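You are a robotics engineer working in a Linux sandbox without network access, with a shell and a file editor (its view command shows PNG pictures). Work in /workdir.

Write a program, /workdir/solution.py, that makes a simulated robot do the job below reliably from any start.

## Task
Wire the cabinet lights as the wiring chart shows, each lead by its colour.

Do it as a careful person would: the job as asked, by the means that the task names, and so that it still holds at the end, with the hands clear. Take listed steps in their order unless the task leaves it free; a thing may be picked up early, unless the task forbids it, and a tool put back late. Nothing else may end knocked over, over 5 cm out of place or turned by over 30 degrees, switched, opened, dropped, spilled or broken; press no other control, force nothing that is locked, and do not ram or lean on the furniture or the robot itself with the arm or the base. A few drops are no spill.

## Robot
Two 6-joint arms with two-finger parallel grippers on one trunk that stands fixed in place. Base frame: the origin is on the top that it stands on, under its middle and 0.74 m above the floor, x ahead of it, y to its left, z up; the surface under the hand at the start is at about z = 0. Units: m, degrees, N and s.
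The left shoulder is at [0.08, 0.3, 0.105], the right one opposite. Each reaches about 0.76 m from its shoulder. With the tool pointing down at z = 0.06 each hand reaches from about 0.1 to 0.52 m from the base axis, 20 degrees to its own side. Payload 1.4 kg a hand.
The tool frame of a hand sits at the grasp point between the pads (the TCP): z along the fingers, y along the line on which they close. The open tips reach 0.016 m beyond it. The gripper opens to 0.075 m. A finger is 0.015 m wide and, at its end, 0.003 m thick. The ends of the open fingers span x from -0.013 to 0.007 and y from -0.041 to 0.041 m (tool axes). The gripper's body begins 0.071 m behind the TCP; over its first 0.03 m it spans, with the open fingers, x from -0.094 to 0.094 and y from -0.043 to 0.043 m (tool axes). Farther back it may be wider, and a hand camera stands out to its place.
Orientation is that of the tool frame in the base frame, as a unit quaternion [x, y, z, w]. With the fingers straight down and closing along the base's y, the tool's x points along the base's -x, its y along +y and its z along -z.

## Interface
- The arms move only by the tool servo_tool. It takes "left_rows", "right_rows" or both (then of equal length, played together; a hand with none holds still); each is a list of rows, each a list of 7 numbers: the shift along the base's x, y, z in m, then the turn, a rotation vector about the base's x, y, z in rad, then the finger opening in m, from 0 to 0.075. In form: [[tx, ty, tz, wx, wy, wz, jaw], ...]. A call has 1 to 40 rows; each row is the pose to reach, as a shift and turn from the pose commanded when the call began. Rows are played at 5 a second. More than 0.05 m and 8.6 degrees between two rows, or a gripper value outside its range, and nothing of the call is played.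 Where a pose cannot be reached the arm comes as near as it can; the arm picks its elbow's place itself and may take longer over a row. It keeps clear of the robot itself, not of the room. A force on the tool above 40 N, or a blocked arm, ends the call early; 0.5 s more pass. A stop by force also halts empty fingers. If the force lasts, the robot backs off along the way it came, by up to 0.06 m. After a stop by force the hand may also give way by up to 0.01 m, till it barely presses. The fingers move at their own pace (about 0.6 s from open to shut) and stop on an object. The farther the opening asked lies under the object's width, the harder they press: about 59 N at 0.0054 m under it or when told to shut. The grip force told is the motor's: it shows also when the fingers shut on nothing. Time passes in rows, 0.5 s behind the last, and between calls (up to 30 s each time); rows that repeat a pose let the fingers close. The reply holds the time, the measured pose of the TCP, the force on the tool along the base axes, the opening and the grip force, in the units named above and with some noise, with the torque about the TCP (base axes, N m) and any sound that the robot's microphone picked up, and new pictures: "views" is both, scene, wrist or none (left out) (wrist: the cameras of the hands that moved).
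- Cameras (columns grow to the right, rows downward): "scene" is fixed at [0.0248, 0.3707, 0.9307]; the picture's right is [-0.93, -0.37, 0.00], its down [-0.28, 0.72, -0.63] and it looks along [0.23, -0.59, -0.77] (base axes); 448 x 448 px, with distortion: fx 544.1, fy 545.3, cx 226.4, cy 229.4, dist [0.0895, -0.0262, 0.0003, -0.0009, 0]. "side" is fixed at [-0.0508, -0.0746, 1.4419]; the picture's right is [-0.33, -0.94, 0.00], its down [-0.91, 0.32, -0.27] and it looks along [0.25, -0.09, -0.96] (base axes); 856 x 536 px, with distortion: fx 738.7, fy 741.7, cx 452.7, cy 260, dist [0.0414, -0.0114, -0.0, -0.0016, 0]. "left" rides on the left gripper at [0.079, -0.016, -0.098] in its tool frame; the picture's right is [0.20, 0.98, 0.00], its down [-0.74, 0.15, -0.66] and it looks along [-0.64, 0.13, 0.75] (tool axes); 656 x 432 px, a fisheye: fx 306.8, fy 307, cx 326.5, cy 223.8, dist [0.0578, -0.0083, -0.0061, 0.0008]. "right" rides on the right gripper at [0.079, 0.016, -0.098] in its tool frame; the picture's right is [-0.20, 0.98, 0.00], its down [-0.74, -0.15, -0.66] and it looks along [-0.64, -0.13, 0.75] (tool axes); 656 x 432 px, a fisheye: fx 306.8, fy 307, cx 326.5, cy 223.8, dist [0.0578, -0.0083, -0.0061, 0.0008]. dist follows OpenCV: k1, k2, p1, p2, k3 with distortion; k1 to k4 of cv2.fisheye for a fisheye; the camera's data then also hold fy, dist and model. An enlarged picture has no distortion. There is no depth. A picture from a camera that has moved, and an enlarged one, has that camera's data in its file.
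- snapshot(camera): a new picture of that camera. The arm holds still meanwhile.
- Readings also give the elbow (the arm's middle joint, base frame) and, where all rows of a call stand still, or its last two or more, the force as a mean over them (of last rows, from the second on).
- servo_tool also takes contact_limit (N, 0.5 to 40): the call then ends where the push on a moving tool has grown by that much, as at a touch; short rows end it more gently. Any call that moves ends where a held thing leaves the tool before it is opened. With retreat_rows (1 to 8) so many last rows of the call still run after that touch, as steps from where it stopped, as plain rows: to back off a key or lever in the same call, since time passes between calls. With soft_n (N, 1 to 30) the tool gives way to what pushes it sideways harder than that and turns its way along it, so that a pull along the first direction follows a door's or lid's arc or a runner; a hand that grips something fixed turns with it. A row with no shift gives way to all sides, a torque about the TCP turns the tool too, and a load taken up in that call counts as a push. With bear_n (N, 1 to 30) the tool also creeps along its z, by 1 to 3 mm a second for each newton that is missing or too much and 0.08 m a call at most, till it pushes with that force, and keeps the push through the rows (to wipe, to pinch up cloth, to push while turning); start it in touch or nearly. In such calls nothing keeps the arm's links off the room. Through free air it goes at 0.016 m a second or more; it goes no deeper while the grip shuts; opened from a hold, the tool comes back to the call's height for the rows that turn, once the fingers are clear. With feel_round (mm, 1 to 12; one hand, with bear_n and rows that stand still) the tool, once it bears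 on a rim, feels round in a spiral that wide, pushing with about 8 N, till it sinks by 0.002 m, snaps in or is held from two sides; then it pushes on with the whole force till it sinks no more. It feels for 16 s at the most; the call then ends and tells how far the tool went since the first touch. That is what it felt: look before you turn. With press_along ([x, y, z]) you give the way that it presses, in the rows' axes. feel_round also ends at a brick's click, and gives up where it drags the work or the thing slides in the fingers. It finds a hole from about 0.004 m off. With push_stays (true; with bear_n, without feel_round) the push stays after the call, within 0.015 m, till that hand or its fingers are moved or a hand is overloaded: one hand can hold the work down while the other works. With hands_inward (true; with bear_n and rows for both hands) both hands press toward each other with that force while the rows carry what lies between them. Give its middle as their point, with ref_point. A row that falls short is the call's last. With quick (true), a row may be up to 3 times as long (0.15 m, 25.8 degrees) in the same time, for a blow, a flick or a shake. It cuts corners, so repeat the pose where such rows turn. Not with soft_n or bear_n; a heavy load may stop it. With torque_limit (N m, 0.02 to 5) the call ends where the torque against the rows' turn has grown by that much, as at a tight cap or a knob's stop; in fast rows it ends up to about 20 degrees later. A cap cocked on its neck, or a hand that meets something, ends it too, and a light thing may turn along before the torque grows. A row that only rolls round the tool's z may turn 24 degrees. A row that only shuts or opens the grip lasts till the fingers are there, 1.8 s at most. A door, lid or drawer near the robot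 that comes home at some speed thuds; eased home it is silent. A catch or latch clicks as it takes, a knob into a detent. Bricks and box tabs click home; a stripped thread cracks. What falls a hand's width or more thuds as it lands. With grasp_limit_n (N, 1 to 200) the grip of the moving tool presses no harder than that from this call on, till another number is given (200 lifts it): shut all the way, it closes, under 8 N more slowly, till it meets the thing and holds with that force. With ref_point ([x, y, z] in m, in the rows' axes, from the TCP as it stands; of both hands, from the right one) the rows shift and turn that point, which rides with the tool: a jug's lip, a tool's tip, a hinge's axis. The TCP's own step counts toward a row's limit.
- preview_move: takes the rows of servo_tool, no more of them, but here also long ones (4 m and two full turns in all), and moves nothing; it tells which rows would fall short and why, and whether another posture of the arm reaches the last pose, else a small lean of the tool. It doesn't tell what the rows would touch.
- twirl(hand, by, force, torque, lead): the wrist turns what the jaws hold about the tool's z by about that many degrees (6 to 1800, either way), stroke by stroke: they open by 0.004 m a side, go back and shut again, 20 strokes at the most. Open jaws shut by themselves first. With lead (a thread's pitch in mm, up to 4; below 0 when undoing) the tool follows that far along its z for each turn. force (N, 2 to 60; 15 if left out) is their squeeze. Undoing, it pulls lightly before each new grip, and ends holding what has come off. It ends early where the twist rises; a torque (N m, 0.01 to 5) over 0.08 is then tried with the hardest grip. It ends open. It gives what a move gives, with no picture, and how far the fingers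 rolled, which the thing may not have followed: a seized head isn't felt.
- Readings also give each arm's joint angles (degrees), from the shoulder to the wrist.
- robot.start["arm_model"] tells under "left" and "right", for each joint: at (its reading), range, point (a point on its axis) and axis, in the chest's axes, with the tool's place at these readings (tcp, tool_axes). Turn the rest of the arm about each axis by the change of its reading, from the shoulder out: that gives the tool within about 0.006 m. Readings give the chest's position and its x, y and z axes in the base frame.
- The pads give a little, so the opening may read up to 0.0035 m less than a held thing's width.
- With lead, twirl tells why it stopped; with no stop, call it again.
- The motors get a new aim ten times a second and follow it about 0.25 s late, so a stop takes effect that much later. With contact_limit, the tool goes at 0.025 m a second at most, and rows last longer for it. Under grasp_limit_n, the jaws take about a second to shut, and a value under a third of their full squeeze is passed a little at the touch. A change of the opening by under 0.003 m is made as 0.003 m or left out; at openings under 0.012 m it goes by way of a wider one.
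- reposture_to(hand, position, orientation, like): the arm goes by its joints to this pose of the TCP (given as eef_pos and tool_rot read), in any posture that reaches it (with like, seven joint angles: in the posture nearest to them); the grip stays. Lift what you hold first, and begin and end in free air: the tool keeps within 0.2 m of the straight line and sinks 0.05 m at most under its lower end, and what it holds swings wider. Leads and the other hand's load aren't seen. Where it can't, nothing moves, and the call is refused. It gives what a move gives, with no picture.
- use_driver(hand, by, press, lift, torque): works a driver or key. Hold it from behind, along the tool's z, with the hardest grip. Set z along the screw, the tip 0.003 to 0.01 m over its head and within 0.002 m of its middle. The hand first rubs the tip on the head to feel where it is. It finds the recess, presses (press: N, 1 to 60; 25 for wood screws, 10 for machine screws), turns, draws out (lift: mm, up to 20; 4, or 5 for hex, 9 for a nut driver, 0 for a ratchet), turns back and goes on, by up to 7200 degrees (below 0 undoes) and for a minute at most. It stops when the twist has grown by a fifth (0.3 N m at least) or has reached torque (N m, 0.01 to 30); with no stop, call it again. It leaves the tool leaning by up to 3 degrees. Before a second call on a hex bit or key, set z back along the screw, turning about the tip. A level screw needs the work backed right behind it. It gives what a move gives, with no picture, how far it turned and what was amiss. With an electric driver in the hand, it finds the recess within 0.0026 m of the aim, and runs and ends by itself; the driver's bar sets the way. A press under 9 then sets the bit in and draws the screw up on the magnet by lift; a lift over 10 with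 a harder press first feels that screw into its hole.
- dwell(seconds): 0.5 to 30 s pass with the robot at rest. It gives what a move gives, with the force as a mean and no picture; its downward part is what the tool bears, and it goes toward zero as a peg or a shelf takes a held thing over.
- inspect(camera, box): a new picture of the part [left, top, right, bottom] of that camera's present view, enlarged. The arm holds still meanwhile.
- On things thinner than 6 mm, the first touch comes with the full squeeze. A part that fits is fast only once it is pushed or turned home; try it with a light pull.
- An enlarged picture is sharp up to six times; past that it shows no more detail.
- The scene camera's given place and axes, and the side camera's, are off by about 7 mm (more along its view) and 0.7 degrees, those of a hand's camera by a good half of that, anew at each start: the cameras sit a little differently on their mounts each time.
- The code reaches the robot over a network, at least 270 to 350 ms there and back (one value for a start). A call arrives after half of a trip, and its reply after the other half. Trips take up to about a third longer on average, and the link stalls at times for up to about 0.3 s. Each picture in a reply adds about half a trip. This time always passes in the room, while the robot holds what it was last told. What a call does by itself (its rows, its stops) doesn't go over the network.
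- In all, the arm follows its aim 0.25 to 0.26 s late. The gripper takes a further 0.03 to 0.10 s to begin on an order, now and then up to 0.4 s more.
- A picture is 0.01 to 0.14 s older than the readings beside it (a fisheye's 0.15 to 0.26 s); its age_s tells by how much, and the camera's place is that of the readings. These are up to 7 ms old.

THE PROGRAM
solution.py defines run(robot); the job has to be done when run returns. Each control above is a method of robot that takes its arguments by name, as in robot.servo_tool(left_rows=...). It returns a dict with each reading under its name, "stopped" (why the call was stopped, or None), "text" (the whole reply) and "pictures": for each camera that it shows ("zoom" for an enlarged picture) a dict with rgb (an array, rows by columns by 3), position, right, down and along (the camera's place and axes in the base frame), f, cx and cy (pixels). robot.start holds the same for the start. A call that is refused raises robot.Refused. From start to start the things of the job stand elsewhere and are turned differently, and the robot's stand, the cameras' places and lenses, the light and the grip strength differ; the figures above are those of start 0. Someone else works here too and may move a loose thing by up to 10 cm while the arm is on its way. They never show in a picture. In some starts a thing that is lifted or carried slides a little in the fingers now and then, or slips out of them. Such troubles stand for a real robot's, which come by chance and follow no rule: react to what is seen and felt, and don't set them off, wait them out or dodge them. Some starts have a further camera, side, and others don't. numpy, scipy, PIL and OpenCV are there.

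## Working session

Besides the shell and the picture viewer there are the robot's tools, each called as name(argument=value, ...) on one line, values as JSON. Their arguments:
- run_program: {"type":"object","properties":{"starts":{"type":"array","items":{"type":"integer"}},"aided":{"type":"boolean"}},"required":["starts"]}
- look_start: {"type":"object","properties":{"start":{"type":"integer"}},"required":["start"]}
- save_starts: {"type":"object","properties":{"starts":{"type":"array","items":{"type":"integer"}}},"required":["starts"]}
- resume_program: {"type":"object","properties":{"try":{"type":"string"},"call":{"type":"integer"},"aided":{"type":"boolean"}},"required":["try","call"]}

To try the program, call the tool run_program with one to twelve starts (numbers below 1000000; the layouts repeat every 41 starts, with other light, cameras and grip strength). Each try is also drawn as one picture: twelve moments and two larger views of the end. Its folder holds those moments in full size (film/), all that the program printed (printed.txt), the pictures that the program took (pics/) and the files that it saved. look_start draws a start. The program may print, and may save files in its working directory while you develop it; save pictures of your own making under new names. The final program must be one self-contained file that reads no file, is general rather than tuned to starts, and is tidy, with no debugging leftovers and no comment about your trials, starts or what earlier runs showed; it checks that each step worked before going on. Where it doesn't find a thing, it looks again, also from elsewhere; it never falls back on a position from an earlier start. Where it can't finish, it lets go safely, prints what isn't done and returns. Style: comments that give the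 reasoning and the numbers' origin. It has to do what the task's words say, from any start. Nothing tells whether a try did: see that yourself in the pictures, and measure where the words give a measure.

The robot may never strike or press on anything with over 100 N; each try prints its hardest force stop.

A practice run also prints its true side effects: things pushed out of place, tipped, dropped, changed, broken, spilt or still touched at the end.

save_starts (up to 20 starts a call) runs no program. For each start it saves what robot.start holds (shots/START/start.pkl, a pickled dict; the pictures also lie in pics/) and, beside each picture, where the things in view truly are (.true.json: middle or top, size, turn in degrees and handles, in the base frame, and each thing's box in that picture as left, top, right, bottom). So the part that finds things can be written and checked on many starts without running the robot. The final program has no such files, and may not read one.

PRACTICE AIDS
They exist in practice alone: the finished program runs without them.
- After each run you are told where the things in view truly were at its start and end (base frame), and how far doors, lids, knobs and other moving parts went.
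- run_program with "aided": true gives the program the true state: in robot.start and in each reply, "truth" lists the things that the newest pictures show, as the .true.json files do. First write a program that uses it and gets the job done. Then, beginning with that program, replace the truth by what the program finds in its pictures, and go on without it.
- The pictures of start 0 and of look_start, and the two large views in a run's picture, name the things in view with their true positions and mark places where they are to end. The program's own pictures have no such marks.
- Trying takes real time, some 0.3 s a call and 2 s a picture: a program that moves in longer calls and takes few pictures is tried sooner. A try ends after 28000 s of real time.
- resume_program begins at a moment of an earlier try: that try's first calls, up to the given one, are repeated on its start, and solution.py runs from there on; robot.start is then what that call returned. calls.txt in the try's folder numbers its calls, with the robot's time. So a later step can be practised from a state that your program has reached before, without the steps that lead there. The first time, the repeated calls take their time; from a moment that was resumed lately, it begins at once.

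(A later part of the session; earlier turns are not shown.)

```bash
cd /workdir && cat parts/p8*.py
```

```text
# ---------------------------------------------------------------------------
# What is where
# ---------------------------------------------------------------------------

SURE = 0.67  # a plug in plain view scores more than this; crossed cables and shadows less
CLEAN = 0.08  # a cable across the strips beside a plug covers 0.1 to 0.3 of them


class Bench:
    """The arms, and what their cameras have shown of the sockets and of the table."""

    def __init__(self, robot):
        self.robot = robot
        self.calibration = Calibration(robot.start)
        self.sounds = Counter()
        self.arms = [Arm(robot, self.calibration, hand, self.sounds) for hand in HANDS]
        self.working = list(self.arms)  # the arms that are not parked
        self.unchecked = list(self.arms)  # the arms whose camera has not yet been set by its fingertips
        self.rail_found = False
        self.wiring = None  # socket: colour
        self.filled = set()  # the sockets that were seen to hold their plug
        self.views = []  # of the table, since anything on it was last moved
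        self.looked_at = []  # the spots of those views
        self.sightings = []  # of loose plugs; older ones stay until their place is seen again
        self.failures = []  # the sightings with which a step went wrong

    def prepare(self):
        """Finds the rail, looks over the table before it, and reads the chart."""
        if not self.rail_found:
            self.find_rail()
            self.rail_found = True
        for k, y in enumerate((0.33, 0.11, -0.11, -0.33)):
            for x in (-0.13, -0.24)[::(-1) ** k]:
                self.look_at((x, y))
        self.read_chart()

    def find_rail(self):
        """Places the rail where both hands' cameras agree on it: one alone may be fooled by a small part of it."""
        for outlook in (None, (0.35, 0.21, 0.2), (0.28, 0.18, 0.22), (0.33, 0.27, 0.24)):
            pictures = []
            for arm in self.arms:
                if outlook:
                    place = np.array(outlook) * [1, np.sign(arm.chain.points[0][1]), 1]
                    arm.move(self.calibration.rail().inverse() @ Pose(place, tool_axes(0, 10 * DEG)))
                pictures.append(arm.take() if outlook else Picture(self.robot.start["pictures"][arm.hand]))
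                blank_out_hand(pictures[-1], arm.read, arm.opening, 0.04)
            for place in search_rail(pictures)[:3]:
                self.calibration.begin(place)
                if all(arm.locate(picture) for arm, picture in zip(self.arms, pictures)):
                    return
        raise Setback("the rail is not to be found")

    def read_chart(self):
        """Reads the wiring off the chart, from wherever a hand's camera sees it past the fingers."""
        for y, lean in product((0, 0.1, -0.1, 0.2, -0.2), np.array([50, 40, 60]) * DEG):
            R = tool_axes(-np.arctan2(y, 0.43), lean)
            # The fingertips show 32 degrees off the tool's axis; they are to stand over the drawn leads.
            eye = np.array([CHART_LEADS[0] - 0.43, y, 0.185 + 0.43 / np.tan(lean + 32 * DEG)])
            arm = self.bring(Pose(eye - R @ CAMERA_PLACE, R), eye)
            if arm:
                picture = arm.take()
                picture.pose = arm.pose() @ self.calibration.mount(arm.hand)
                blank_out_hand(picture, arm.pose(), arm.opening, 0.03)
                note(self, "chart", arm, [picture])  #D
                self.wiring = read_chart(picture)
                if self.wiring:
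                    return
        raise Setback("the chart is not to be read")

    def park(self, arm):
        side = np.sign(arm.chain.points[0][1])
        rest = Pose([0.3, 0.34 * side, 0.17], tool_axes(10 * DEG * side, 5 * DEG))
        arm.move(self.calibration.rail().inverse() @ rest)

    def use(self, arm):
        """Gets the other arm out of this one's way."""
        for other in self.working:
            if other is not arm:
                self.park(other)
        self.working = [arm]

    def nearest_arms(self, point):
        """The arms by their distance from a point; the one at work is worth 5 cm."""
        return sorted(self.arms, key=lambda arm: np.linalg.norm(arm.shoulder() - point) - 0.05 * (arm in self.working))

    def bring(self, pose, spot, arms=None):
        """Brings an open hand to a pose for a look, of the arms nearest to a spot; gives that arm, or None."""
        for arm in arms or self.nearest_arms(spot):
            if arm.reaches(pose, spare=2 * DEG):
                self.use(arm)
                if arm.can_pass(pose):
                    arm.jaw = WIDE_OPEN
                    arm.move(pose)
                    return arm
        return None

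    def hover_over(self, spot):
        """Brings a hand's camera over a spot; gives that arm, or None if neither reaches."""
        spot = np.r_[spot[:2], 0]
        for height, lean, share in ((0.23, 0, 0), (0.23, 0, 0.5), (0.23, 10, 0.5), (0.2, 0, 0.5), (0.2, 10, 1),
                                    (0.2, 20, 1), (0.2, 30, 1), (0.23, -15, 1)):
            for arm in self.nearest_arms(spot):
                R = tool_axes(share * np.arctan2(*(spot - arm.shoulder())[1::-1]), lean * DEG)
                sight = R @ rot(-Y * 18 * DEG) @ Z  # the middle of what the fingers leave free of the picture
                if self.bring(Pose(spot + sight * height / sight[2] - R @ CAMERA_PLACE, R), spot, [arm]):
                    if arm in self.unchecked and self.calibration.learn_fingertips(
                            arm.hand, arm.take(FINGER_TIP, 220), arm.opening):
                        self.unchecked.remove(arm)
                    return arm
        return None

    def look_at(self, spot):
        """Looks at the table round a spot, unless that has just been done. True if it did."""
        if any(np.linalg.norm(np.subtract(spot[:2], other)) < 0.05 for other in self.looked_at):
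            return False
        self.looked_at.append(spot[:2])
        self.sightings = [old for old in self.sightings
                          if old.view in self.views or np.linalg.norm(old.pose.t[:2] - spot[:2]) > 0.05]
        arm = self.hover_over(spot)
        if arm:
            picture = arm.take()
            arm.locate(picture)
            self.add_view(picture)
            note(self, "survey", arm, [picture])  #D
        return bool(arm)

    def add_view(self, picture):
        for socket in self.filled:
            picture.blank_out(seated(socket)(PLUG_SHAPE[::2]), 0.01)
        view = TableView(picture)
        self.views.append(view)
        self.sightings = [old for old in self.sightings if old.view in self.views or not view.shows(old.pose)]
        self.sightings += [new for colour in COLOURS for new in view.find_plugs(colour) if self.on_mat(new.pose.t)]

    def on_mat(self, point):
        """Whether a plug can lie there: the mat ends 18 cm beyond the board's ends, and the robot stands on it."""
        return (abs(point[1]) < BOARD_END * MM + 0.13
                and min(np.linalg.norm((arm.shoulder() - point)[:2]) for arm in self.arms) > 0.1)

    def forget_views(self):
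        self.views, self.looked_at = [], []

    def sockets_of(self, colour):
        """A lead's sockets, the left one first."""
        return [socket for socket in self.wiring if self.wiring[socket] == colour]

    def open_sockets(self, colour):
        return [socket for socket in self.sockets_of(colour) if socket not in self.filled]

    def unlatched(self):
        """How many of the plugs in sockets are not home, by the sounds: one snaps as it latches and pops if pulled out."""
        return len(self.filled) - self.sounds["snap"] + self.sounds["pop"]

    def tether(self, colour, point):
        """How far a point is from the socket in which a lead's one plug sits; 0 if none does."""
        return max([np.linalg.norm(point - socket_place(socket))
                    for socket in self.filled.intersection(self.sockets_of(colour))], default=0)

    @contextmanager
    def attempt(self, sighting, place):
        """Keeps the books on a step that takes a plug to a place on the table, or (None) off it."""
        self.failures.append(sighting)
        yield
        self.failures.pop()
        self.sightings = [one for one in self.sightings if one.colour != sighting.colour or not overlap(one.pose, sighting.pose)]
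        if place:
            self.sightings.append(sighting._replace(pose=place))

    def tries(self, sighting):
        return sum(old.colour == sighting.colour and overlap(old.pose, sighting.pose) for old in self.failures)

    def loose(self, colour, fresh=False):
        """The likeliest sightings of a lead's loose plugs, as many as there can be."""
        def merit(one):
            return (one.score - 0.1 * self.tries(one) - 0.15 * (one.view not in self.views)
                    - 0.2 * max(one.view.slant(one.pose.t) - 1.3, 0))

        found = [one for one in self.sightings if one.colour == colour and (one.view in self.views or not fresh)
                 and self.tether(colour, one.pose.t) < LEAD_LENGTH + 0.06]
        return distinct(sorted(found, key=merit, reverse=True))[:len(self.open_sockets(colour))]

    def find(self, colour):
        """A lead's loose plugs, each newly seen from above: looked for where they were, then farther and farther off."""
        wanted, places = len(self.open_sockets(colour)), [socket_place(socket) for socket in self.sockets_of(colour)]
        known = [one.pose.t for one in self.loose(colour)] or places
        spots = [(x, y) for x in (-0.09, -0.19, -0.27) for y in np.arange(-0.54, 0.55, 0.18)]
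        spots.sort(key=lambda spot: np.linalg.norm(spot - np.mean(known, 0)[:2]) + 0.5 * abs(spot[0] + 0.13))
        spots = [spot for spot in spots if self.tether(colour, np.r_[spot, 0]) < LEAD_LENGTH + 0.06]
        searched = 0
        for spot in spots:
            for _ in range(3):
                unclear = [one for one in self.loose(colour) if one.view not in self.views
                           or one.view.slant(one.pose.t) > 1.45 or one.score < SURE]
                if not any(self.look_at(one.pose(PLUG_NECK)) for one in unclear):
                    break
            found = self.loose(colour, fresh=True)
            sure = [one for one in found if one.score > SURE]
            if len(sure) == wanted or (sure and searched >= 2) or (found and searched >= 4):
                break
            searched += self.look_at(spot)
        return self.loose(colour, fresh=True)

    def clutter(self, frame, radius, jaw):
        """How much lies where the fingers would come down on both sides of a frame, in the steepest view of it."""
        for view in sorted(self.views, key=lambda view: view.slant(frame.t)):
            share, seen = view.beside(frame, radius, jaw / 2 + 5 * MM)
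            if seen > 0.7:
                return share
        return 2 * CLEAN

    def best_view(self, point):
        """The steepest of the views that show a point."""
        return min(self.views, key=lambda view: view.slant(point) - 9 * view.read(view.seen, point[None])[0])

    def trace(self, sighting, wary=True):
        """A lead's trace from a plug on, from view to view; and where other leads lie over it."""
        plug, view, crossings, known = at_height(sighting.pose, 0), sighting.view, [], 0
        frames = [plug.shifted(-(3 + 5 * k) * MM * plug.R[:, 0]) for k in range(ON_PLUG)]
        while True:
            frames = view.follow(sighting.colour, frames)
            crossings += [(k, other) for k, other in view.crossings(sighting.colour, frames, wary) if k >= known]
            if len(frames) == known or view not in self.views:
                return frames, crossings
            view, known = self.best_view(frames[-1](-15 * MM * X)), len(frames)

    def company(self, colour, frame):
        """The other leads that touch a cable at a frame or lie within a finger's breadth."""
        view = self.best_view(frame.t)
        shares = view.shares(frame, range(-10, 11, 2), range(-14, 15))
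        # A cable along the patch covers 0.15 of it; a grey haze lies round all colours.
        return [other for other in COLOURS if other != colour and shares[other] > (0.1 if other == "grey" else 0.04)]

    def crowding(self, colour, points):
        """The share of these places on the table that is covered; a lead's own cable counts half, the unseen a little."""
        seen = sum(view.read(view.seen, points) for view in self.views)
        covered = sum(view.read(view.covered, points) - 0.5 * view.read(view.maps[colour], points) for view in self.views)
        return np.mean((covered + 0.001) / (seen + 0.01))

    def check(self, *sockets):
        """Looks from above at sockets; gives for each how far its plug stands out, or None if it is empty."""
        middle = np.mean([socket_place(socket) for socket in sockets], 0)
        # The fingers hide what lies more than 4 cm beyond the spot.
        for ahead, inward in ((-0.025, 0), (0, 0), (-0.05, 0), (-0.025, 0.08), (-0.05, 0.14)):
            arm = self.hover_over(middle + ahead * X - inward * np.sign(middle[1]) * Y)
            if not arm:
                continue
            wide = arm.take()
            close = [arm.take(arm.pose().inverse()(seated(socket)(PLUG_MIDDLE)), 140) for socket in sockets]
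            if arm.locate(wide, *close) and all(picture.sees(picture.project(seated(socket)(PlugModel.BODY))).mean() > 0.8
                                                for socket, picture in zip(sockets, close)):
                break
            print("  check hidden", self.robot.n, sockets, ahead)  #D
        else:
            raise Setback(f"{sockets[0]} is not to be seen")
        gaps = {}
        for socket, picture in zip(sockets, close):
            plug, agreement = fit_plug(None, [picture, wide], seated(socket),
                                       [3 * MM, 0.5 * MM, 0.4 * MM, 1e-4, 2 * DEG, 2 * DEG], PLUG_TIP)
            # The outline agrees by 0.55 to 0.95 where a plug is, and by less than 0.25 where none is.
            gaps[socket] = -plug.t[0] if agreement > 0.35 else None
            (self.filled.discard if gaps[socket] is None else self.filled.add)(socket)
            print("  check", self.robot.n, socket, round(agreement, 2), mm(plug.t - socket_place(socket)), dg(rotvec(plug.R)), held_truth(self, socket))  #D
        note(self, "check", arm, [wide, *close], self.wiring[socket], plug)  #D
        self.add_view(wide)
        return gaps
```

```bash
cd /workdir && sed -n 1,330p parts/p9*.py
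```

```text
# ---------------------------------------------------------------------------
# Handling a plug
# ---------------------------------------------------------------------------

class Hands:
    """The steps with one plug: taking it, carrying it, plugging it in, letting go."""

    def __init__(self, bench):
        self.bench = bench
        self.doubts = 0  # plugs laid down again, one after another, because they did not look right in the hand
        self.robot = bench.robot  #D

    def pick(self, arm, sighting, grip, jaw):
        """Takes a plug off the table by its body; gives the grip as it turned out."""
        colour, plug = sighting.colour, sighting.pose
        arm.jaw = jaw
        arm.move(at_height(plug, CARRY_HEIGHT) @ grip, plug.shifted(0.03 * Z) @ grip)
        picture = arm.take()
        arm.locate(picture)
        near, agreement = fit_plug(colour, [picture], plug, [4 * MM, 3 * MM, 0.2 * MM, 1e-4, 1 * DEG, 6 * DEG])
        print("  hover", picture.n, round(agreement, 2), mm((plug.inverse() @ near).t), dg(plug.step_to(near)[5]))  #D
        note(self.bench, "hover", arm, [picture], colour, near, plug)  #D
        shares = TableView(picture).shares(near, range(-23, -2, 2), range(-3, 4))
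        if agreement < PLUG_THERE or max(shares.values()) > shares[colour] + 0.4:
            print("  shares", shares)  #D
            raise Setback(f"the {colour} plug no longer lies there")
        plug = lying(near(PLUG_MIDDLE), heading_of(near))

        arm.move(plug.shifted(5 * MM * Z) @ grip, pace=0.012)
        pictures = [arm.take(), arm.take(grip.inverse()(PLUG_MIDDLE), 170)]
        arm.locate(*pictures)
        before = plug  #D
        plug, agreement = fit_plug(colour, pictures[::-1], plug, [2 * MM, 2 * MM, 0.15 * MM, 1e-4, 1 * DEG, 3 * DEG])
        print("  low", pictures[0].n, round(agreement, 2), mm((before.inverse() @ plug).t), dg(before.step_to(plug)[3:]))  #D
        note(self.bench, "low", arm, pictures, colour, plug)  #D
        if agreement < PLUG_THERE:
            raise Setback(f"the {colour} plug is not between the fingers")
        self.grasp(arm, plug @ grip)
        arm.set_jaw(0.0)
        print("  squeezed", arm.opening)  #D
        return centred(plug.inverse() @ arm.pose())

    def grasp(self, arm, pose, thin=False):
        """Lowers the hand the last few millimetres and shuts it lightly on a plug, or (thin) on any part of a lead."""
        self.bench.forget_views()
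        left = arm.glide(pose, FINGER_TIP, -Z, (2, 0, 0), (1.3, 1.3, 0.8))
        if np.linalg.norm(left[:2]) > 4.5 * MM or left[2] < -2.2 * MM:  # standing on a cable leaves 3 mm
            raise Setback(f"something is in the {arm.hand} hand's way")
        if thin:  # right down on the mat, or the tips catch only the upper half of a cable
            arm.nudge((left[2] - 1.2 * MM) * Z, FINGER_TIP)
        arm.set_jaw(0.0, LIGHT_SQUEEZE)
        widest, floor = 2 * PLUG_RADIUS + 1.2 * MM, arm.pose()(FINGER_TIP)[2]
        for _ in range(5):  # where the mat is higher than reckoned, the tips stick on it until they are eased off
            if arm.opening > widest and arm.pose()(FINGER_TIP)[2] < floor + 1.5 * MM:
                arm.nudge(1.5 * MM * Z, FINGER_TIP)
                print("  eased", arm.opening, mm(arm.pose()(FINGER_TIP)[2] - floor))  #D
        print("  shut", arm.opening)  #D
        if not (0.5 if thin else 8.5) * MM < arm.opening < widest:  # the pads give up to 3.5 mm
            raise Setback("the fingers did not shut on what they should")

    def lift(self, arm, frame, covered):
        """The poses that raise what was just taken at a frame; from under something it is first drawn out backward."""
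        pose = arm.pose()
        if covered:
            drawn = pose.shifted(-0.04 * frame.R[:, 0] + 5 * MM * Z)
            if arm.reaches(drawn, drawn.shifted(0.06 * Z)) and self.has_room(drawn, 0.012):
                return [drawn, drawn.shifted((CARRY_HEIGHT - 11 * MM) * Z)]
        return [pose.shifted((CARRY_HEIGHT - PLUG_RADIUS) * Z)]

    def has_room(self, tool, jaw):
        """Whether the hand can come down to this pose without meeting the rail or a plug in it."""
        points = tool(hand_points(jaw))
        return not (on_rail(points, 1.5 * MM) or any(under_plug(points, socket) for socket in self.bench.filled))

    def pinch(self, arm, colour, hold, grip, jaw):
        """Takes a lead, by its plug or its cable, where the frame hold lies on it."""
        arm.jaw = jaw
        arm.move(hold.shifted(CARRY_HEIGHT * Z) @ grip, hold.shifted(0.035 * Z) @ grip)
        picture = arm.take()
        arm.locate(picture)
        view, offsets = TableView(picture), np.arange(-9, 10)
        lead = view.read(view.maps[colour], hold(zone(range(-6, 7, 3), offsets))).reshape(5, -1).mean(0)
        note(self.bench, "pinch", arm, [picture], colour, hold)  #D
        print("  pinch", picture.n, round(lead.max(), 2), view.read(view.seen, hold.t[None]))  #D
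        if lead.max() < 0.3 and view.read(view.seen, hold.t[None])[0] > 0.5:
            raise Setback(f"the {colour} lead no longer lies there")
        hold = hold.shifted(hold.R[:, 1] * MM * (lead @ offsets) / (lead.sum() + 1))
        arm.move(hold.shifted(4 * MM * Z) @ grip, pace=0.012)
        self.grasp(arm, hold @ grip, thin=True)

    def let_go(self, arm):
        """Opens the fingers and lifts the hand clear."""
        if arm.jaw < JAWS[1]:
            arm.set_jaw(JAWS[1] + 3 * MM)
        pose = arm.pose()
        if pose.t[2] < 0.08:
            up = Z - pose.R[2, 1] * pose.R[:, 1]  # along the pads
            arm.move(pose.shifted(up / up[2] * (0.09 - pose.t[2]) - 8 * MM * X), pace=0.02)

    def put_down(self, arm):
        """Lays what the hand may hold on the mat before the rail, so that it does not fall, and lets go."""
        pose = arm.pose()
        if arm.jaw == 0 and arm.opening > 0.5 * MM and pose(FINGER_TIP)[2] > 0.012:
            clear = pose.shifted(X * min(-0.065 - pose.t[0], 0))
            low = clear.shifted(Z * (7 * MM - clear(FINGER_TIP)[2]))
            arm.move(clear, low, pace=0.015)
        self.let_go(arm)

    def look_in_hand(self, arm, colour, grip, seat):
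        """The grip as it is now: a plug can slide and tip between the pads, but not shift or turn across them."""
        picture = arm.take(grip.inverse()(PLUG_MIDDLE), 130)
        tool = arm.pose()
        picture.pose = tool @ self.bench.calibration.mount(arm.hand)
        blank_out_hand(picture, tool, arm.opening + 1 * MM, 0.003)
        plug, agreement = fit_plug(colour, [picture], tool @ grip.inverse(),
                                   [2.5 * MM, 0.4 * MM, 0.5 * MM, 1e-4, 4 * DEG, 0.7 * DEG])
        found, change = plug.inverse() @ tool, grip @ tool.inverse() @ plug
        print("  held", picture.n, round(agreement, 2), mm(change(PLUG_TIP) - PLUG_TIP), mm(change(PLUG_MIDDLE) - PLUG_MIDDLE), dg(rotvec(change.R)))  #D
        note(self.bench, "held", arm, [picture], colour, plug, tool @ grip.inverse())  #D
        # A plug as it was taken agrees by 0.7 or more; one that has tipped by 15 degrees, by 0.55.
        # If it has slid back by more than 3 mm, the fingers would meet the unit before it is home.
        if (agreement > 0.6 and np.linalg.norm(rotvec(change.R)) < 8 * DEG and change(PLUG_MIDDLE)[0] - PLUG_MIDDLE[0] > -3 * MM
                and arm.reaches(seat.shifted(0.01 * X) @ found, spare=0)):
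            self.doubts = 0
            return found
        if self.doubts < 2:
            self.doubts += 1
            raise Setback(f"the {colour} plug has moved in the fingers")
        self.doubts = 0  # the third time the picture is the likelier culprit, and a try does no harm
        return grip

    def route(self, arm, grip, socket):
        """Where to look at a held plug, and its pose in the socket; None if the robot is in its own way.

        A round plug goes in at any roll, so beside the robot's body the hand can lean away from it.
        """
        readies = [over_mat(socket, grip).shifted(y * Y) for y in (0, -0.08, 0.08, -0.16, 0.16)]
        seats = [Pose(socket_place(socket), rot(X * roll * DEG)) for roll in (0, 36, -36)]
        ready = next((pose for pose in readies if arm.can_pass(at_height(pose, CARRY_HEIGHT) @ grip, pose @ grip)), None)
        seat = next((pose for pose in seats if arm.can_pass(*(pose.shifted(x * X) @ grip for x in (-0.02, 0.01)))), None)
        return ready and seat and (ready, seat)

    def plug_in(self, arm, sighting, grip, jaw, route, covered):
        ready, seat = route
        grip = self.pick(arm, sighting, grip, jaw)
        arm.move(*self.lift(arm, sighting.pose, covered), at_height(ready, CARRY_HEIGHT) @ grip, pace=0.025)
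        for offset in np.array([0 * Z, -Z, Z, Y, -Y]) * 1.2 * MM:  # in case the pictures mislead alike each time
            arm.move(ready @ grip, pace=0.015)
            grip = self.look_in_hand(arm, sighting.colour, grip, seat)
            if self.insert(arm, grip, seat.shifted(offset)):
                return self.let_go(arm)
        raise Setback(f"the {sighting.colour} plug does not go in")

    def insert(self, arm, grip, seat):
        """Pushes a held plug to its seat in a socket. True if the socket has it; otherwise it is drawn out again."""
        tip = grip.inverse()(PLUG_TIP)
        socket = min(SOCKETS, key=lambda name: abs(SOCKETS[name] * MM - seat.t[1]))  #D
        line = seat.shifted(-BARREL_LENGTH * X) @ grip  # the hand with the tip at the unit's face
        arm.move(line.shifted(-8 * MM * X), pace=0.015)
        pictures = [arm.take(), arm.take(tip, 220)]
        if not arm.locate(*pictures):
            raise Setback("the rail is not to be seen")
        note(self.bench, "near", arm, pictures, self.bench.wiring[socket], arm.pose() @ grip.inverse())  #D
        # The socket's mouth takes a tip that is up to 1.5 mm off.
        left = arm.glide(line.shifted(-1.5 * MM * X), tip, X, (3, 1.5, 0.7, 0.3, 0, 0, 0), (1.5, 0.55, 0.55))
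        if np.linalg.norm(left) > 3.5 * MM:
            return False
        arm.nudge((left[0] + 3.5 * MM) * X, tip)  # into the mouth before any force, which would shift it sideways
        print("  mouth", self.robot.n, mm(arm.pose()(tip) - socket_place(socket)))  #D
        push = Push(arm, line(tip), tip)
        push.socket, push.bench = socket, self.bench  #D
        if push.snaps_home():
            push.ease_off()
            return True
        push.ease_off(-8 * MM)
        depth = arm.pose()(tip)[0]
        if depth > 2 * MM:  # the socket holds it, though it has not latched: a new grip will push it home
            push.ease_off(depth)
        return depth > 2 * MM

    def press_again(self, arm, grip, socket, plug):
        """Takes a plug that stands out of its socket, and pushes it home."""
        arm.jaw = JAWS[0]
        arm.move(at_height(plug, CARRY_HEIGHT) @ grip, plug.shifted(5 * MM * Z) @ grip, pace=0.02)
        if not arm.locate(arm.take()):
            raise Setback("the rail is not to be seen")
        self.grasp(arm, plug @ grip)
        arm.set_jaw(0.0)
        push = Push(arm, socket_place(socket), arm.pose().inverse()(plug(PLUG_TIP)))
        push.socket, push.bench = socket, self.bench  #D
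        push.snaps_home()
        push.ease_off()
        self.let_go(arm)


class Push:
    """Pushing a held plug along a socket's axis; mouth is where its tip meets the unit's face."""

    def __init__(self, arm, mouth, tip):
        self.arm, self.mouth, self.tip = arm, mouth, tip
        self.line = arm.pose().shifted(mouth - arm.pose()(tip))
        self.snaps = arm.sounds["snap"]
        self.bend = 0.0  # how far the links give to the side under the push, m a newton

    def __call__(self, force, rise=0.0):
        """Pushes with this force (N), aiming the tip that far (mm) above the axis."""
        depth = max(self.arm.pose()(self.tip)[0], 0) + 1 * MM
        # The links' bending lifts the hand; bearing down with a quarter of the push keeps the plug level.
        self.arm.guide(self.line.shifted([depth, -self.bend * force, rise * MM]), force * (X - 0.25 * Z), self.tip)
        print("  push", self.arm.robot.n, force, rise, mm(self.arm.pose()(self.tip) - socket_place(self.socket)), dg(self.line.step_to(self.arm.pose())[3:]), held_truth(self.bench, self.socket))  #D

    def snapped(self):
        return self.arm.sounds["snap"] > self.snaps

    def enters(self):
        """Whether a light push takes the tip in: it then goes 6 mm deep, and otherwise slides off on the face."""
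        self(5)
        self(11)
        true = self.arm.pose_under_load()(self.tip) - self.mouth
        self.bend = (true + self.mouth - self.arm.pose()(self.tip))[1] / 11
        print("  load", self.arm.robot.n, mm(true), mm(true + self.mouth - self.arm.pose()(self.tip)))  #D
        return self.snapped() or true[0] > 3.5 * MM and np.linalg.norm(true[1:]) < 3.5 * MM

    def home(self):
        """It snaps at 17 to 26 N, but only if it is straight. One that has tipped is rocked back, then the other way."""
        for force in (19, 24, 28):
            if not self.snapped():
                self(force)
        back = np.sign(self.mouth[2] + 1 * MM - self.arm.pose()(self.tip)[2])  # a level plug reads 1 mm high
        for force, rise in ((24, 3), (28, 5), (24, -3), (28, -5)):
            if not self.snapped():
                self(force, rise * back)

    def snaps_home(self):
        try:
            if self.enters():
                self.home()
        except Setback as setback:
            print(f"A push broke off: {setback}.")
        return self.snapped()

    def ease_off(self, depth=None):
        """Takes the force off with the tip at this depth, or where it is."""
        if depth is None:  # a plug that is home reads 10 to 12 mm deep, and 4 more while the links are bent
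            depth = min(self.arm.pose()(self.tip)[0] - 4 * MM, 12 * MM)
        self.arm.guide(self.line.shifted(depth * X), rows=4)
        print("  relax", self.arm.robot.n, self.snapped(), mm(self.arm.pose()(self.tip) - socket_place(self.socket)), held_truth(self.bench, self.socket))  #D


# ---------------------------------------------------------------------------
# The job
# ---------------------------------------------------------------------------

class Job:
    """Chooses the next step from what the bench shows, until every plug is in."""

    STEPS = 60  # the job takes about twelve

    def __init__(self, robot):
        self.bench = Bench(robot)
        self.hands = Hands(self.bench)
        self.robot = robot  #D
        self.colour = None  # the lead in hand
        self.proud, self.unlatched = [], 0  # at the last look: the sockets whose plugs stood out, the snaps missing
        self.setbacks, self.made_way, self.drawn, self.moved, self.pressed = (Counter() for _ in range(5))

    # -- Which plug next ----------------------------------------------------

    def side_of(self, point, colour):
        """Where a point is from the loop that this lead makes when it is wired."""
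        left, right = (socket_place(socket)[1] for socket in self.bench.sockets_of(colour))
        return ("behind" if point[0] < -0.175 else "left" if point[1] > left + 0.03 else
                "right" if point[1] < right - 0.03 else "under")

    def partner(self, sighting):
        """Where the other end of a lead is, loose or in its socket; as a list, since it may be unknown."""
        bench, colour = self.bench, sighting.colour
        return ([one.pose(PLUG_MIDDLE) for one in bench.loose(colour) if not overlap(one.pose, sighting.pose)]
                + [socket_place(socket) for socket in bench.filled.intersection(bench.sockets_of(colour))])[:1]

    def beyond(self, point, socket, colour):
        """Whether the wired loop of this lead would lie on a point, or between it and a socket."""
        return self.side_of(point, colour) not in ("behind", self.side_of(socket_place(socket), colour))

    def pairs(self, colour, plugs):
        """A lead's loose plugs with their sockets: the left plug goes to the left socket."""
        sockets = self.bench.open_sockets(colour)
        if len(plugs) == 1 and len(sockets) == 2:
            middle = np.mean([socket_place(socket)[1] for socket in sockets])
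            return [(plugs[0], sockets[int(plugs[0].pose.t[1] > middle)])]
        return list(zip(sorted(plugs, key=lambda plug: -plug.pose(PLUG_MIDDLE)[1]), sockets))

    def turns(self, colour, plugs):
        """Those pairs that may go next, best first.

        The plug that leads the way goes first: any other way carries one end across the other
        and twists the lead into a loop.
        """
        pairs = self.pairs(colour, plugs)
        if len(pairs) < 2:
            return pairs
        (left, left_socket), (right, right_socket) = pairs
        gaps = socket_place(left_socket)[1] - right.pose.t[1], left.pose.t[1] - socket_place(right_socket)[1]
        order = np.argsort(gaps)[::-1]
        return [pairs[k] for k in order if k == order[0] or gaps[k] > 0.045]

    def in_the_way(self, colour):
        """The plugs of other leads that this one would trap, each with its socket; those that lead the way first.

        A plug is trapped under the loop, or beyond it while its cable runs through underneath.
        """
        found = []
        for other in COLOURS:
            plugs = self.bench.loose(other) if other != colour else []
            first = self.turns(other, plugs)[:1]
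            for plug, socket in first + [pair for pair in self.pairs(other, plugs) if pair not in first]:
                sides = [self.side_of(point, colour) for point in [plug.pose(PLUG_MIDDLE)] + self.partner(plug)]
                if (plug.score > SURE - 0.1 and self.beyond(plug.pose(PLUG_MIDDLE), socket, colour)
                        and (sides[0] == "under" or sides[-1] not in (sides[0], "behind"))):
                    found.append((plug, socket))
        return found

    def lies_under(self, colour):
        """Whether another loose lead lies across this one, and would be dragged along with it."""
        return any(self.bench.open_sockets(other) for plug in self.bench.loose(colour)
                   for _, other in self.bench.trace(plug, wary=False)[1])

    def goes_left(self, colour):
```

```bash
cd /workdir && sed -n 330,620p parts/p9*.py
```

```text
    def goes_left(self, colour):
        places = [socket_place(socket)[1] for socket in self.bench.sockets_of(colour)]
        return any(plug.pose.t[1] < min(places) for plug in self.bench.loose(colour))

    def next_lead(self):
        """A lead that is begun is finished; else one on top, with the least in its way. Setbacks pass the turn on.

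        Of two leads that have to change places, the one that goes left is laid over the other.
        """
        def cost(colour):
            return (5 * len(self.bench.open_sockets(colour)) + 2.2 * self.lies_under(colour)
                    + sum(1 + self.lies_under(plug.colour) for plug, _ in self.in_the_way(colour))
                    - 1.2 * self.goes_left(colour) - 2.5 * (self.made_way[colour] > 0)
                    + 1.2 * self.setbacks[colour] + 0.7 * self.drawn[colour])

        print("  costs", [(colour, len(self.in_the_way(colour)), self.lies_under(colour), round(cost(colour), 1)) for colour in COLOURS if self.bench.open_sockets(colour)])  #D
        return min((colour for colour in COLOURS if self.bench.open_sockets(colour)), key=cost)

    def advance(self, colour):
        """One step with a lead: a plug into its socket, or something moved so that this can be done."""
        bench = self.bench
        plugs = bench.find(colour)
        print("plugs", self.robot.n, colour, [(round(p.score, 2), *mm(p.pose.t[:2]).round().tolist(), round(heading_of(p.pose) / DEG)) for p in plugs])  #D
        if not plugs:
            raise Setback(f"no loose {colour} plug is to be seen")
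        if self.made_way[colour] < 4:
            for blocker, _ in self.in_the_way(colour):
                bench.look_at(blocker.pose(PLUG_NECK))
            for blocker, socket in self.in_the_way(colour):
                if blocker.view in bench.views:
                    self.made_way[colour] += 1
                    if self.draw_out(blocker, socket) or self.move_aside(blocker, socket, colour):
                        return
        plugs = bench.loose(colour, fresh=True)
        turns = self.turns(colour, plugs)
        for plug, socket in turns:
            if self.draw_out(plug, socket) or bench.tries(plug) < 2 and self.plug_in(plug, socket):
                return
        # A plug that cannot be taken for its socket is laid elsewhere; one that cannot be taken at all
        # is drawn into the open by its cable; and at the worst the other end goes first after all.
        if not (any(self.move_aside(plug, socket) for plug, socket in turns)
                or any(self.draw_out(plug, socket, stuck=True) for plug, socket in turns)
                or any(self.plug_in(plug, socket) for plug, socket in self.pairs(colour, plugs))):
            raise Setback(f"no hand reaches a {colour} plug")

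    # -- Into the socket ----------------------------------------------------

    def ways_in(self, plug, socket):
        """The arms and grips that reach from where a plug lies into the socket, best first."""
        for lean in LEANS:
            grip = plugging_grip(lean)
            for arm in self.bench.nearest_arms(socket_place(socket)):
                if (arm.reaches(seated(socket, -0.01) @ grip, over_mat(socket, grip) @ grip)
                        and arm.reaches(plug @ grip, at_height(plug, CARRY_HEIGHT) @ grip)):
                    yield arm, grip

    def tip_covered(self, plug):
        return (any(under_plug(plug(PLUG_SHAPE), socket) for socket in self.bench.filled)
                or self.bench.clutter(plug @ Pose(8 * MM * X, np.eye(3)), PLUG_RADIUS, JAWS[1]) > CLEAN)

    def plug_in(self, sighting, socket):
        """Plugs it in from where it lies and looks whether it sits. False if it cannot be taken for that."""
        bench, plug = self.bench, sighting.pose
        middle = plug @ Pose(PLUG_MIDDLE, np.eye(3))
        if bench.clutter(middle, PLUG_RADIUS, JAWS[0]) > CLEAN:
            bench.look_at(plug(PLUG_NECK))
        jaws = [jaw for jaw in JAWS if bench.clutter(middle, PLUG_RADIUS, jaw) < CLEAN]
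        print("  clutter", [round(float(bench.clutter(middle, PLUG_RADIUS, jaw)), 2) for jaw in JAWS])  #D
        for arm, grip in self.ways_in(plug, socket) if jaws else ():
            jaw = next((jaw for jaw in jaws if self.hands.has_room(plug @ grip, jaw)), None)
            if not jaw:
                continue
            bench.use(arm)
            route = arm.can_pass(at_height(plug, CARRY_HEIGHT) @ grip, plug @ grip) and self.hands.route(arm, grip, socket)
            if not route:
                continue
            print("plug in", self.robot.n, sighting.colour, mm(plug.t[:2]), socket, arm.hand, dg(np.arcsin(grip.R[0, 2])), jaw, self.tip_covered(plug))  #D
            with bench.attempt(sighting, None):
                self.hands.plug_in(arm, sighting, grip, jaw, route, self.tip_covered(plug))
            bench.filled.add(socket)
            self.drawn[sighting.colour] = self.moved[sighting.colour] = 0
            if bench.check(socket)[socket] is None:
                raise Setback(f"the {sighting.colour} plug has not stayed in {socket}")
            return True
        return False

    def take_stock(self):
        """Looks at every socket, and pushes home a plug that stands out. True if none is empty."""
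        bench, gaps = self.bench, {}
        for colour in dict.fromkeys(bench.wiring.values()):
            gaps.update(bench.check(*bench.sockets_of(colour)))
        bench.sounds["pop"] += max(-bench.unlatched(), 0)  # a plug that is gone has come out, heard or not
        # A plug that has not latched may stand out by only 3 mm, and the pictures are good to 1.5 mm.
        # So the sounds tell how many there are, and the pictures which they may be.
        ranked = sorted(bench.filled, key=gaps.get, reverse=True)
        limit = min([4 * MM] + [gaps[socket] - 1 * MM for socket in ranked[:bench.unlatched()]])
        self.proud = [socket for socket in ranked if gaps[socket] > limit]
        for socket in sorted(self.proud, key=self.pressed.__getitem__):
            plug, tries = seated(socket, max(gaps[socket], 3 * MM)), self.pressed[socket]
            ways = list(self.ways_in(plug, socket)) if tries < 3 else []
            for arm, grip in ways[tries:] + ways[:tries]:  # each time in another way
                if self.takes_arm(arm, grip, plug):
                    self.pressed[socket] += 1
                    print("press again", self.robot.n, socket, mm(gaps[socket]), arm.hand)  #D
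                    self.hands.press_again(arm, grip, socket, plug)
                    return self.take_stock()
        self.unlatched = bench.unlatched()
        return len(bench.filled) == len(SOCKETS)

    # -- Out of the way -----------------------------------------------------

    def holds(self, sighting, frames, first):
        """Ways to take a lead at the frames of its trace from the first on, cleanest and nearest first."""
        bench, found = self.bench, []
        for k in range(first, len(frames) - 1, 2):
            radius = PLUG_RADIUS if k < ON_PLUG else CABLE_RADIUS
            company = bench.company(sighting.colour, frames[k])
            if all(bench.open_sockets(other) for other in company):  # a wired lead must not be caught with it
                found += [(max(bench.clutter(frames[k], radius, jaw), CLEAN / 2) + 0.1 * len(company)
                           + 0.0025 * (k - first) + 0.01 * (jaw != JAWS[0]), k, jaw) for jaw in JAWS]
        found.sort()
        skip = 2 * max(bench.tries(sighting) - 1, 0) % max(len(found), 1)  # what has failed is not tried alike again
        for _, k, jaw in found[skip:] + found[:skip]:
            for lean, turn, arm in product(np.array([10, 0, 22, -12, 33]) * DEG, (0, np.pi), bench.nearest_arms(frames[k].t)):
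                grip = pinching_grip(lean, turn)
                if self.can_stand(arm, frames[k], grip, jaw):
                    yield arm, k, grip, jaw

    def can_stand(self, arm, frame, grip, jaw):
        return self.hands.has_room(frame @ grip, jaw) and arm.reaches(frame @ grip, frame.shifted(CARRY_HEIGHT * Z) @ grip)

    def takes_arm(self, arm, grip, *frames):
        """Clears the way for an arm; whether it can then go down at these frames."""
        self.bench.use(arm)
        return arm.can_pass(*[frame.shifted(height * Z) @ grip for frame in frames for height in (CARRY_HEIGHT, 0)])

    def snags(self, sighting, socket):
        """The frames of a lead's trace at which another lead keeps its plug from being carried to its socket."""
        return [k for k, other in self.bench.trace(sighting)[1] if k < FULL_TRACE - 8  # which leaves some to hold
                and (k <= NEAR_PLUG if self.bench.open_sockets(other) else
                     k < ON_PLUG or self.beyond(sighting.pose(PLUG_MIDDLE), socket, other))]

    def draw_out(self, sighting, socket, stuck=False):
        """Pulls a plug out by its cable from under another lead. False if none lies on it, or it cannot be done.

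        Lifted as it lies, it would take a loose lead along, or hook a wired one and pull its plugs out.
        """
        bench, colour = self.bench, sighting.colour
        if not (stuck or self.snags(sighting, socket) and self.drawn[colour] < 5):
            return False
        frames = bench.trace(sighting)[0]
        if len(frames) < FULL_TRACE:
            bench.look_at(frames[-1].t)
        frames, crossings = bench.trace(sighting)
        last = max(self.snags(sighting, socket) + [k for k, _ in crossings if stuck and k < 24], default=ON_PLUG)
        print("  crossed", colour, crossings, len(frames), stuck)  #D
        # Till the tip is 2 cm past that lead; farther each time, since the lead on top may come along.
        lengths = [5 * MM * last + 0.03 + 0.04 * more for more in range(min(self.drawn[colour], 2), -1, -1)]
        for arm, k, grip, jaw in self.holds(sighting, frames, max(last + 3, 9)):
            hold = frames[k]
            for length, bend in product(lengths, np.array([0, 25, -25, 50, -50]) * DEG):
                end = hold @ Pose(rot(Z * bend) @ X * -length, rot(Z * bend))
                if (bench.tether(colour, end.t) < LEAD_LENGTH - 5 * MM * k - 0.02 and self.can_stand(arm, end, grip, JAWS[0])
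                        and self.takes_arm(arm, grip, hold, end)):
                    print("draw", self.robot.n, colour, mm(sighting.pose.t[:2]), "crossed", last, "hold", k, jaw, arm.hand, "to", mm(end.t[:2]), dg(bend))  #D
                    self.drawn[colour] += 1
                    with bench.attempt(sighting, sighting.pose.shifted(end.t - hold.t)):
                        self.hands.pinch(arm, colour, hold, grip, jaw)
                        arm.move(*[frame.shifted(height * MM * Z) @ grip  # just over what else lies there
                                   for frame, height in ((hold, 13), (end, 13), (end, 3))], pace=0.012)
                        self.hands.let_go(arm)
                    return True
        return False

    def places(self, sighting, socket, keep_off):
        """Poses on the table to which a plug can be moved, best first: bare, near, and under no other lead."""
        bench, colour, plug = self.bench, sighting.colour, sighting.pose
        target, mate = socket_place(socket), next(other for other in bench.sockets_of(colour) if other != socket)
        order, partner = np.sign(target[1] - socket_place(mate)[1]), self.partner(sighting)
        loops = [other for other in COLOURS if other == keep_off or not bench.open_sockets(other)]
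        ends = [point[1] for point in [plug(PLUG_MIDDLE)] + partner]
        neighbours = [one.pose(PLUG_MIDDLE) for other in COLOURS if other != colour for one in bench.loose(other)]
        tail = bench.trace(sighting, wary=False)[0][-1].t  # from any place the cable runs back to about here
        room = zone(range(-44, 21, 4), range(-22, 23, 4))
        pull = 0.6 + 0.5 * self.moved[colour]  # each move that was not enough makes the next one bolder
        found = []
        for x in (-0.05, -0.08, -0.11, -0.14, -0.2):
            for y in np.arange(max(min(plug.t[1], target[1]) - 0.18, -0.5), min(max(plug.t[1], target[1]) + 0.18, 0.5), 0.02):
                sides = [[self.side_of(point, other) for point in [(x, y)] + partner] for other in loops]
                cable = np.linspace((x - 0.03, y, 0), tail, 20)
                # Not under a loop, nor across it from the other end; the two ends stay in their order; not past
                # another loose plug, which would be carried back over this lead and link with it; nor lying on one.
                fault = (sum((both[0] == "under") + 0.2 * (set(both) == {"left", "right"}) for both in sides)
                         + 0.3 * any(order * (y - point[1]) < 0.04 for point in partner)
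                         + 0.7 * any(all((y - other[1]) * (end - other[1]) < 0 for end in ends) for other in neighbours)
                         + 0.4 * any(np.linalg.norm(cable - other, axis=1).min() < 0.025 for other in neighbours))
                for heading in np.array([0, -25, 25, -50, 50, -75, 75]) * DEG:
                    place = lying((x, y), heading)
                    if not (overlap(place, plug) and abs(wrap(heading - heading_of(plug))) < 20 * DEG
                            or any(under_plug(place(PLUG_SHAPE), other) for other in bench.filled)
                            or bench.tether(colour, place.t) > LEAD_LENGTH - 0.08):
                        found.append((fault + 2.5 * bench.crowding(colour, place(room)) + 0.06 * abs(heading)
                                      + 0.8 * np.linalg.norm(place.t - plug.t) + pull * np.linalg.norm(place.t - target), place))
        return [place for _, place in sorted(found, key=lambda pair: pair[0])]

    def move_aside(self, sighting, socket, keep_off=None):
        """Lays a plug where it can be taken for its socket, and off the place of the lead keep_off. False if it cannot."""
        bench, colour, plug = self.bench, sighting.colour, sighting.pose

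        def will_do(place):  # the stiff cable may take a plug part of the way back
            sprung = lying(place(PLUG_MIDDLE) + 0.03 * unit(plug.t - place.t), np.mean([heading_of(place), heading_of(plug)]))
            return any(self.ways_in(place, socket)) and (keep_off or any(self.ways_in(sprung, socket)))

        places = list(islice(filter(will_do, self.places(sighting, socket, keep_off)), 25))
        self.moved[colour] += not keep_off
        (frames, crossings), covered = bench.trace(sighting, wary=False), self.tip_covered(plug)
        wired = [k for k, other in crossings if not bench.open_sockets(other)]
        for arm, k, grip, jaw in self.holds(sighting, frames[:min([k for k in wired if k > 3] + [22])], 2):
            hold = frames[k]
            for place in places:
                end = place @ plug.inverse() @ hold
                if not self.can_stand(arm, end, grip, JAWS[0]):
                    continue
                if not self.takes_arm(arm, grip, hold, end):
                    break
                print("aside", self.robot.n, colour, keep_off, mm(plug.t[:2]), "hold", k, jaw, arm.hand, dg(heading_of(grip)), "to", places.index(place), mm(place.t[:2]), dg(heading_of(place)), covered)  #D
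                with bench.attempt(sighting, place):
                    self.hands.pinch(arm, colour, hold, grip, jaw)
                    arm.move(*self.hands.lift(arm, hold, covered or k > 4),
                             *[end.shifted(height * Z) @ grip for height in (CARRY_HEIGHT - PLUG_RADIUS, 3 * MM)], pace=0.025)
                    self.hands.let_go(arm)
                return True
        return False

    # -- The whole ----------------------------------------------------------

    def step(self, doubted):
        """Does the next thing, after a look at the sockets of a doubted lead. True once every plug is seen to sit."""
        bench, self.colour = self.bench, None
        if not bench.wiring:
            bench.prepare()
        if doubted:
            bench.check(*bench.sockets_of(doubted))
        if (len(bench.filled) == len(SOCKETS) or bench.unlatched() != self.unlatched) and self.take_stock():
            return True
        self.colour = self.next_lead()
        self.advance(self.colour)
        return False

    def recover(self):
        """Leaves the hands empty and above everything, as gently as it can be done."""
        self.bench.forget_views()
        for arm in self.bench.working:
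            for step in (self.hands.put_down, self.hands.let_go, self.hands.let_go):
                with suppress(Setback):
                    step(arm)
                    break

    def run(self):
        bench, done, doubted = self.bench, False, None
        for _ in range(self.STEPS):
            try:
                done, doubted = self.step(doubted), None
            except Setback as setback:
                print("SETBACK", self.robot.n, end=" ")  #D
                print(f"Setback: {setback}.")
                self.setbacks[self.colour] += 1
                doubted = self.colour  # a plug may have stayed in a socket, or come out of one
                self.recover()
            if done or not bench.wiring and self.setbacks[None] > 1:
                break
        for arm in bench.working:
            with suppress(Setback):
                bench.park(arm)
        undone = [socket for socket in SOCKETS if socket not in bench.filled or socket in self.proud]
        print("All four leads are wired as the chart shows." if done and not undone else
              f"Not done: {', '.join(undone) or 'the last check'}.")
```

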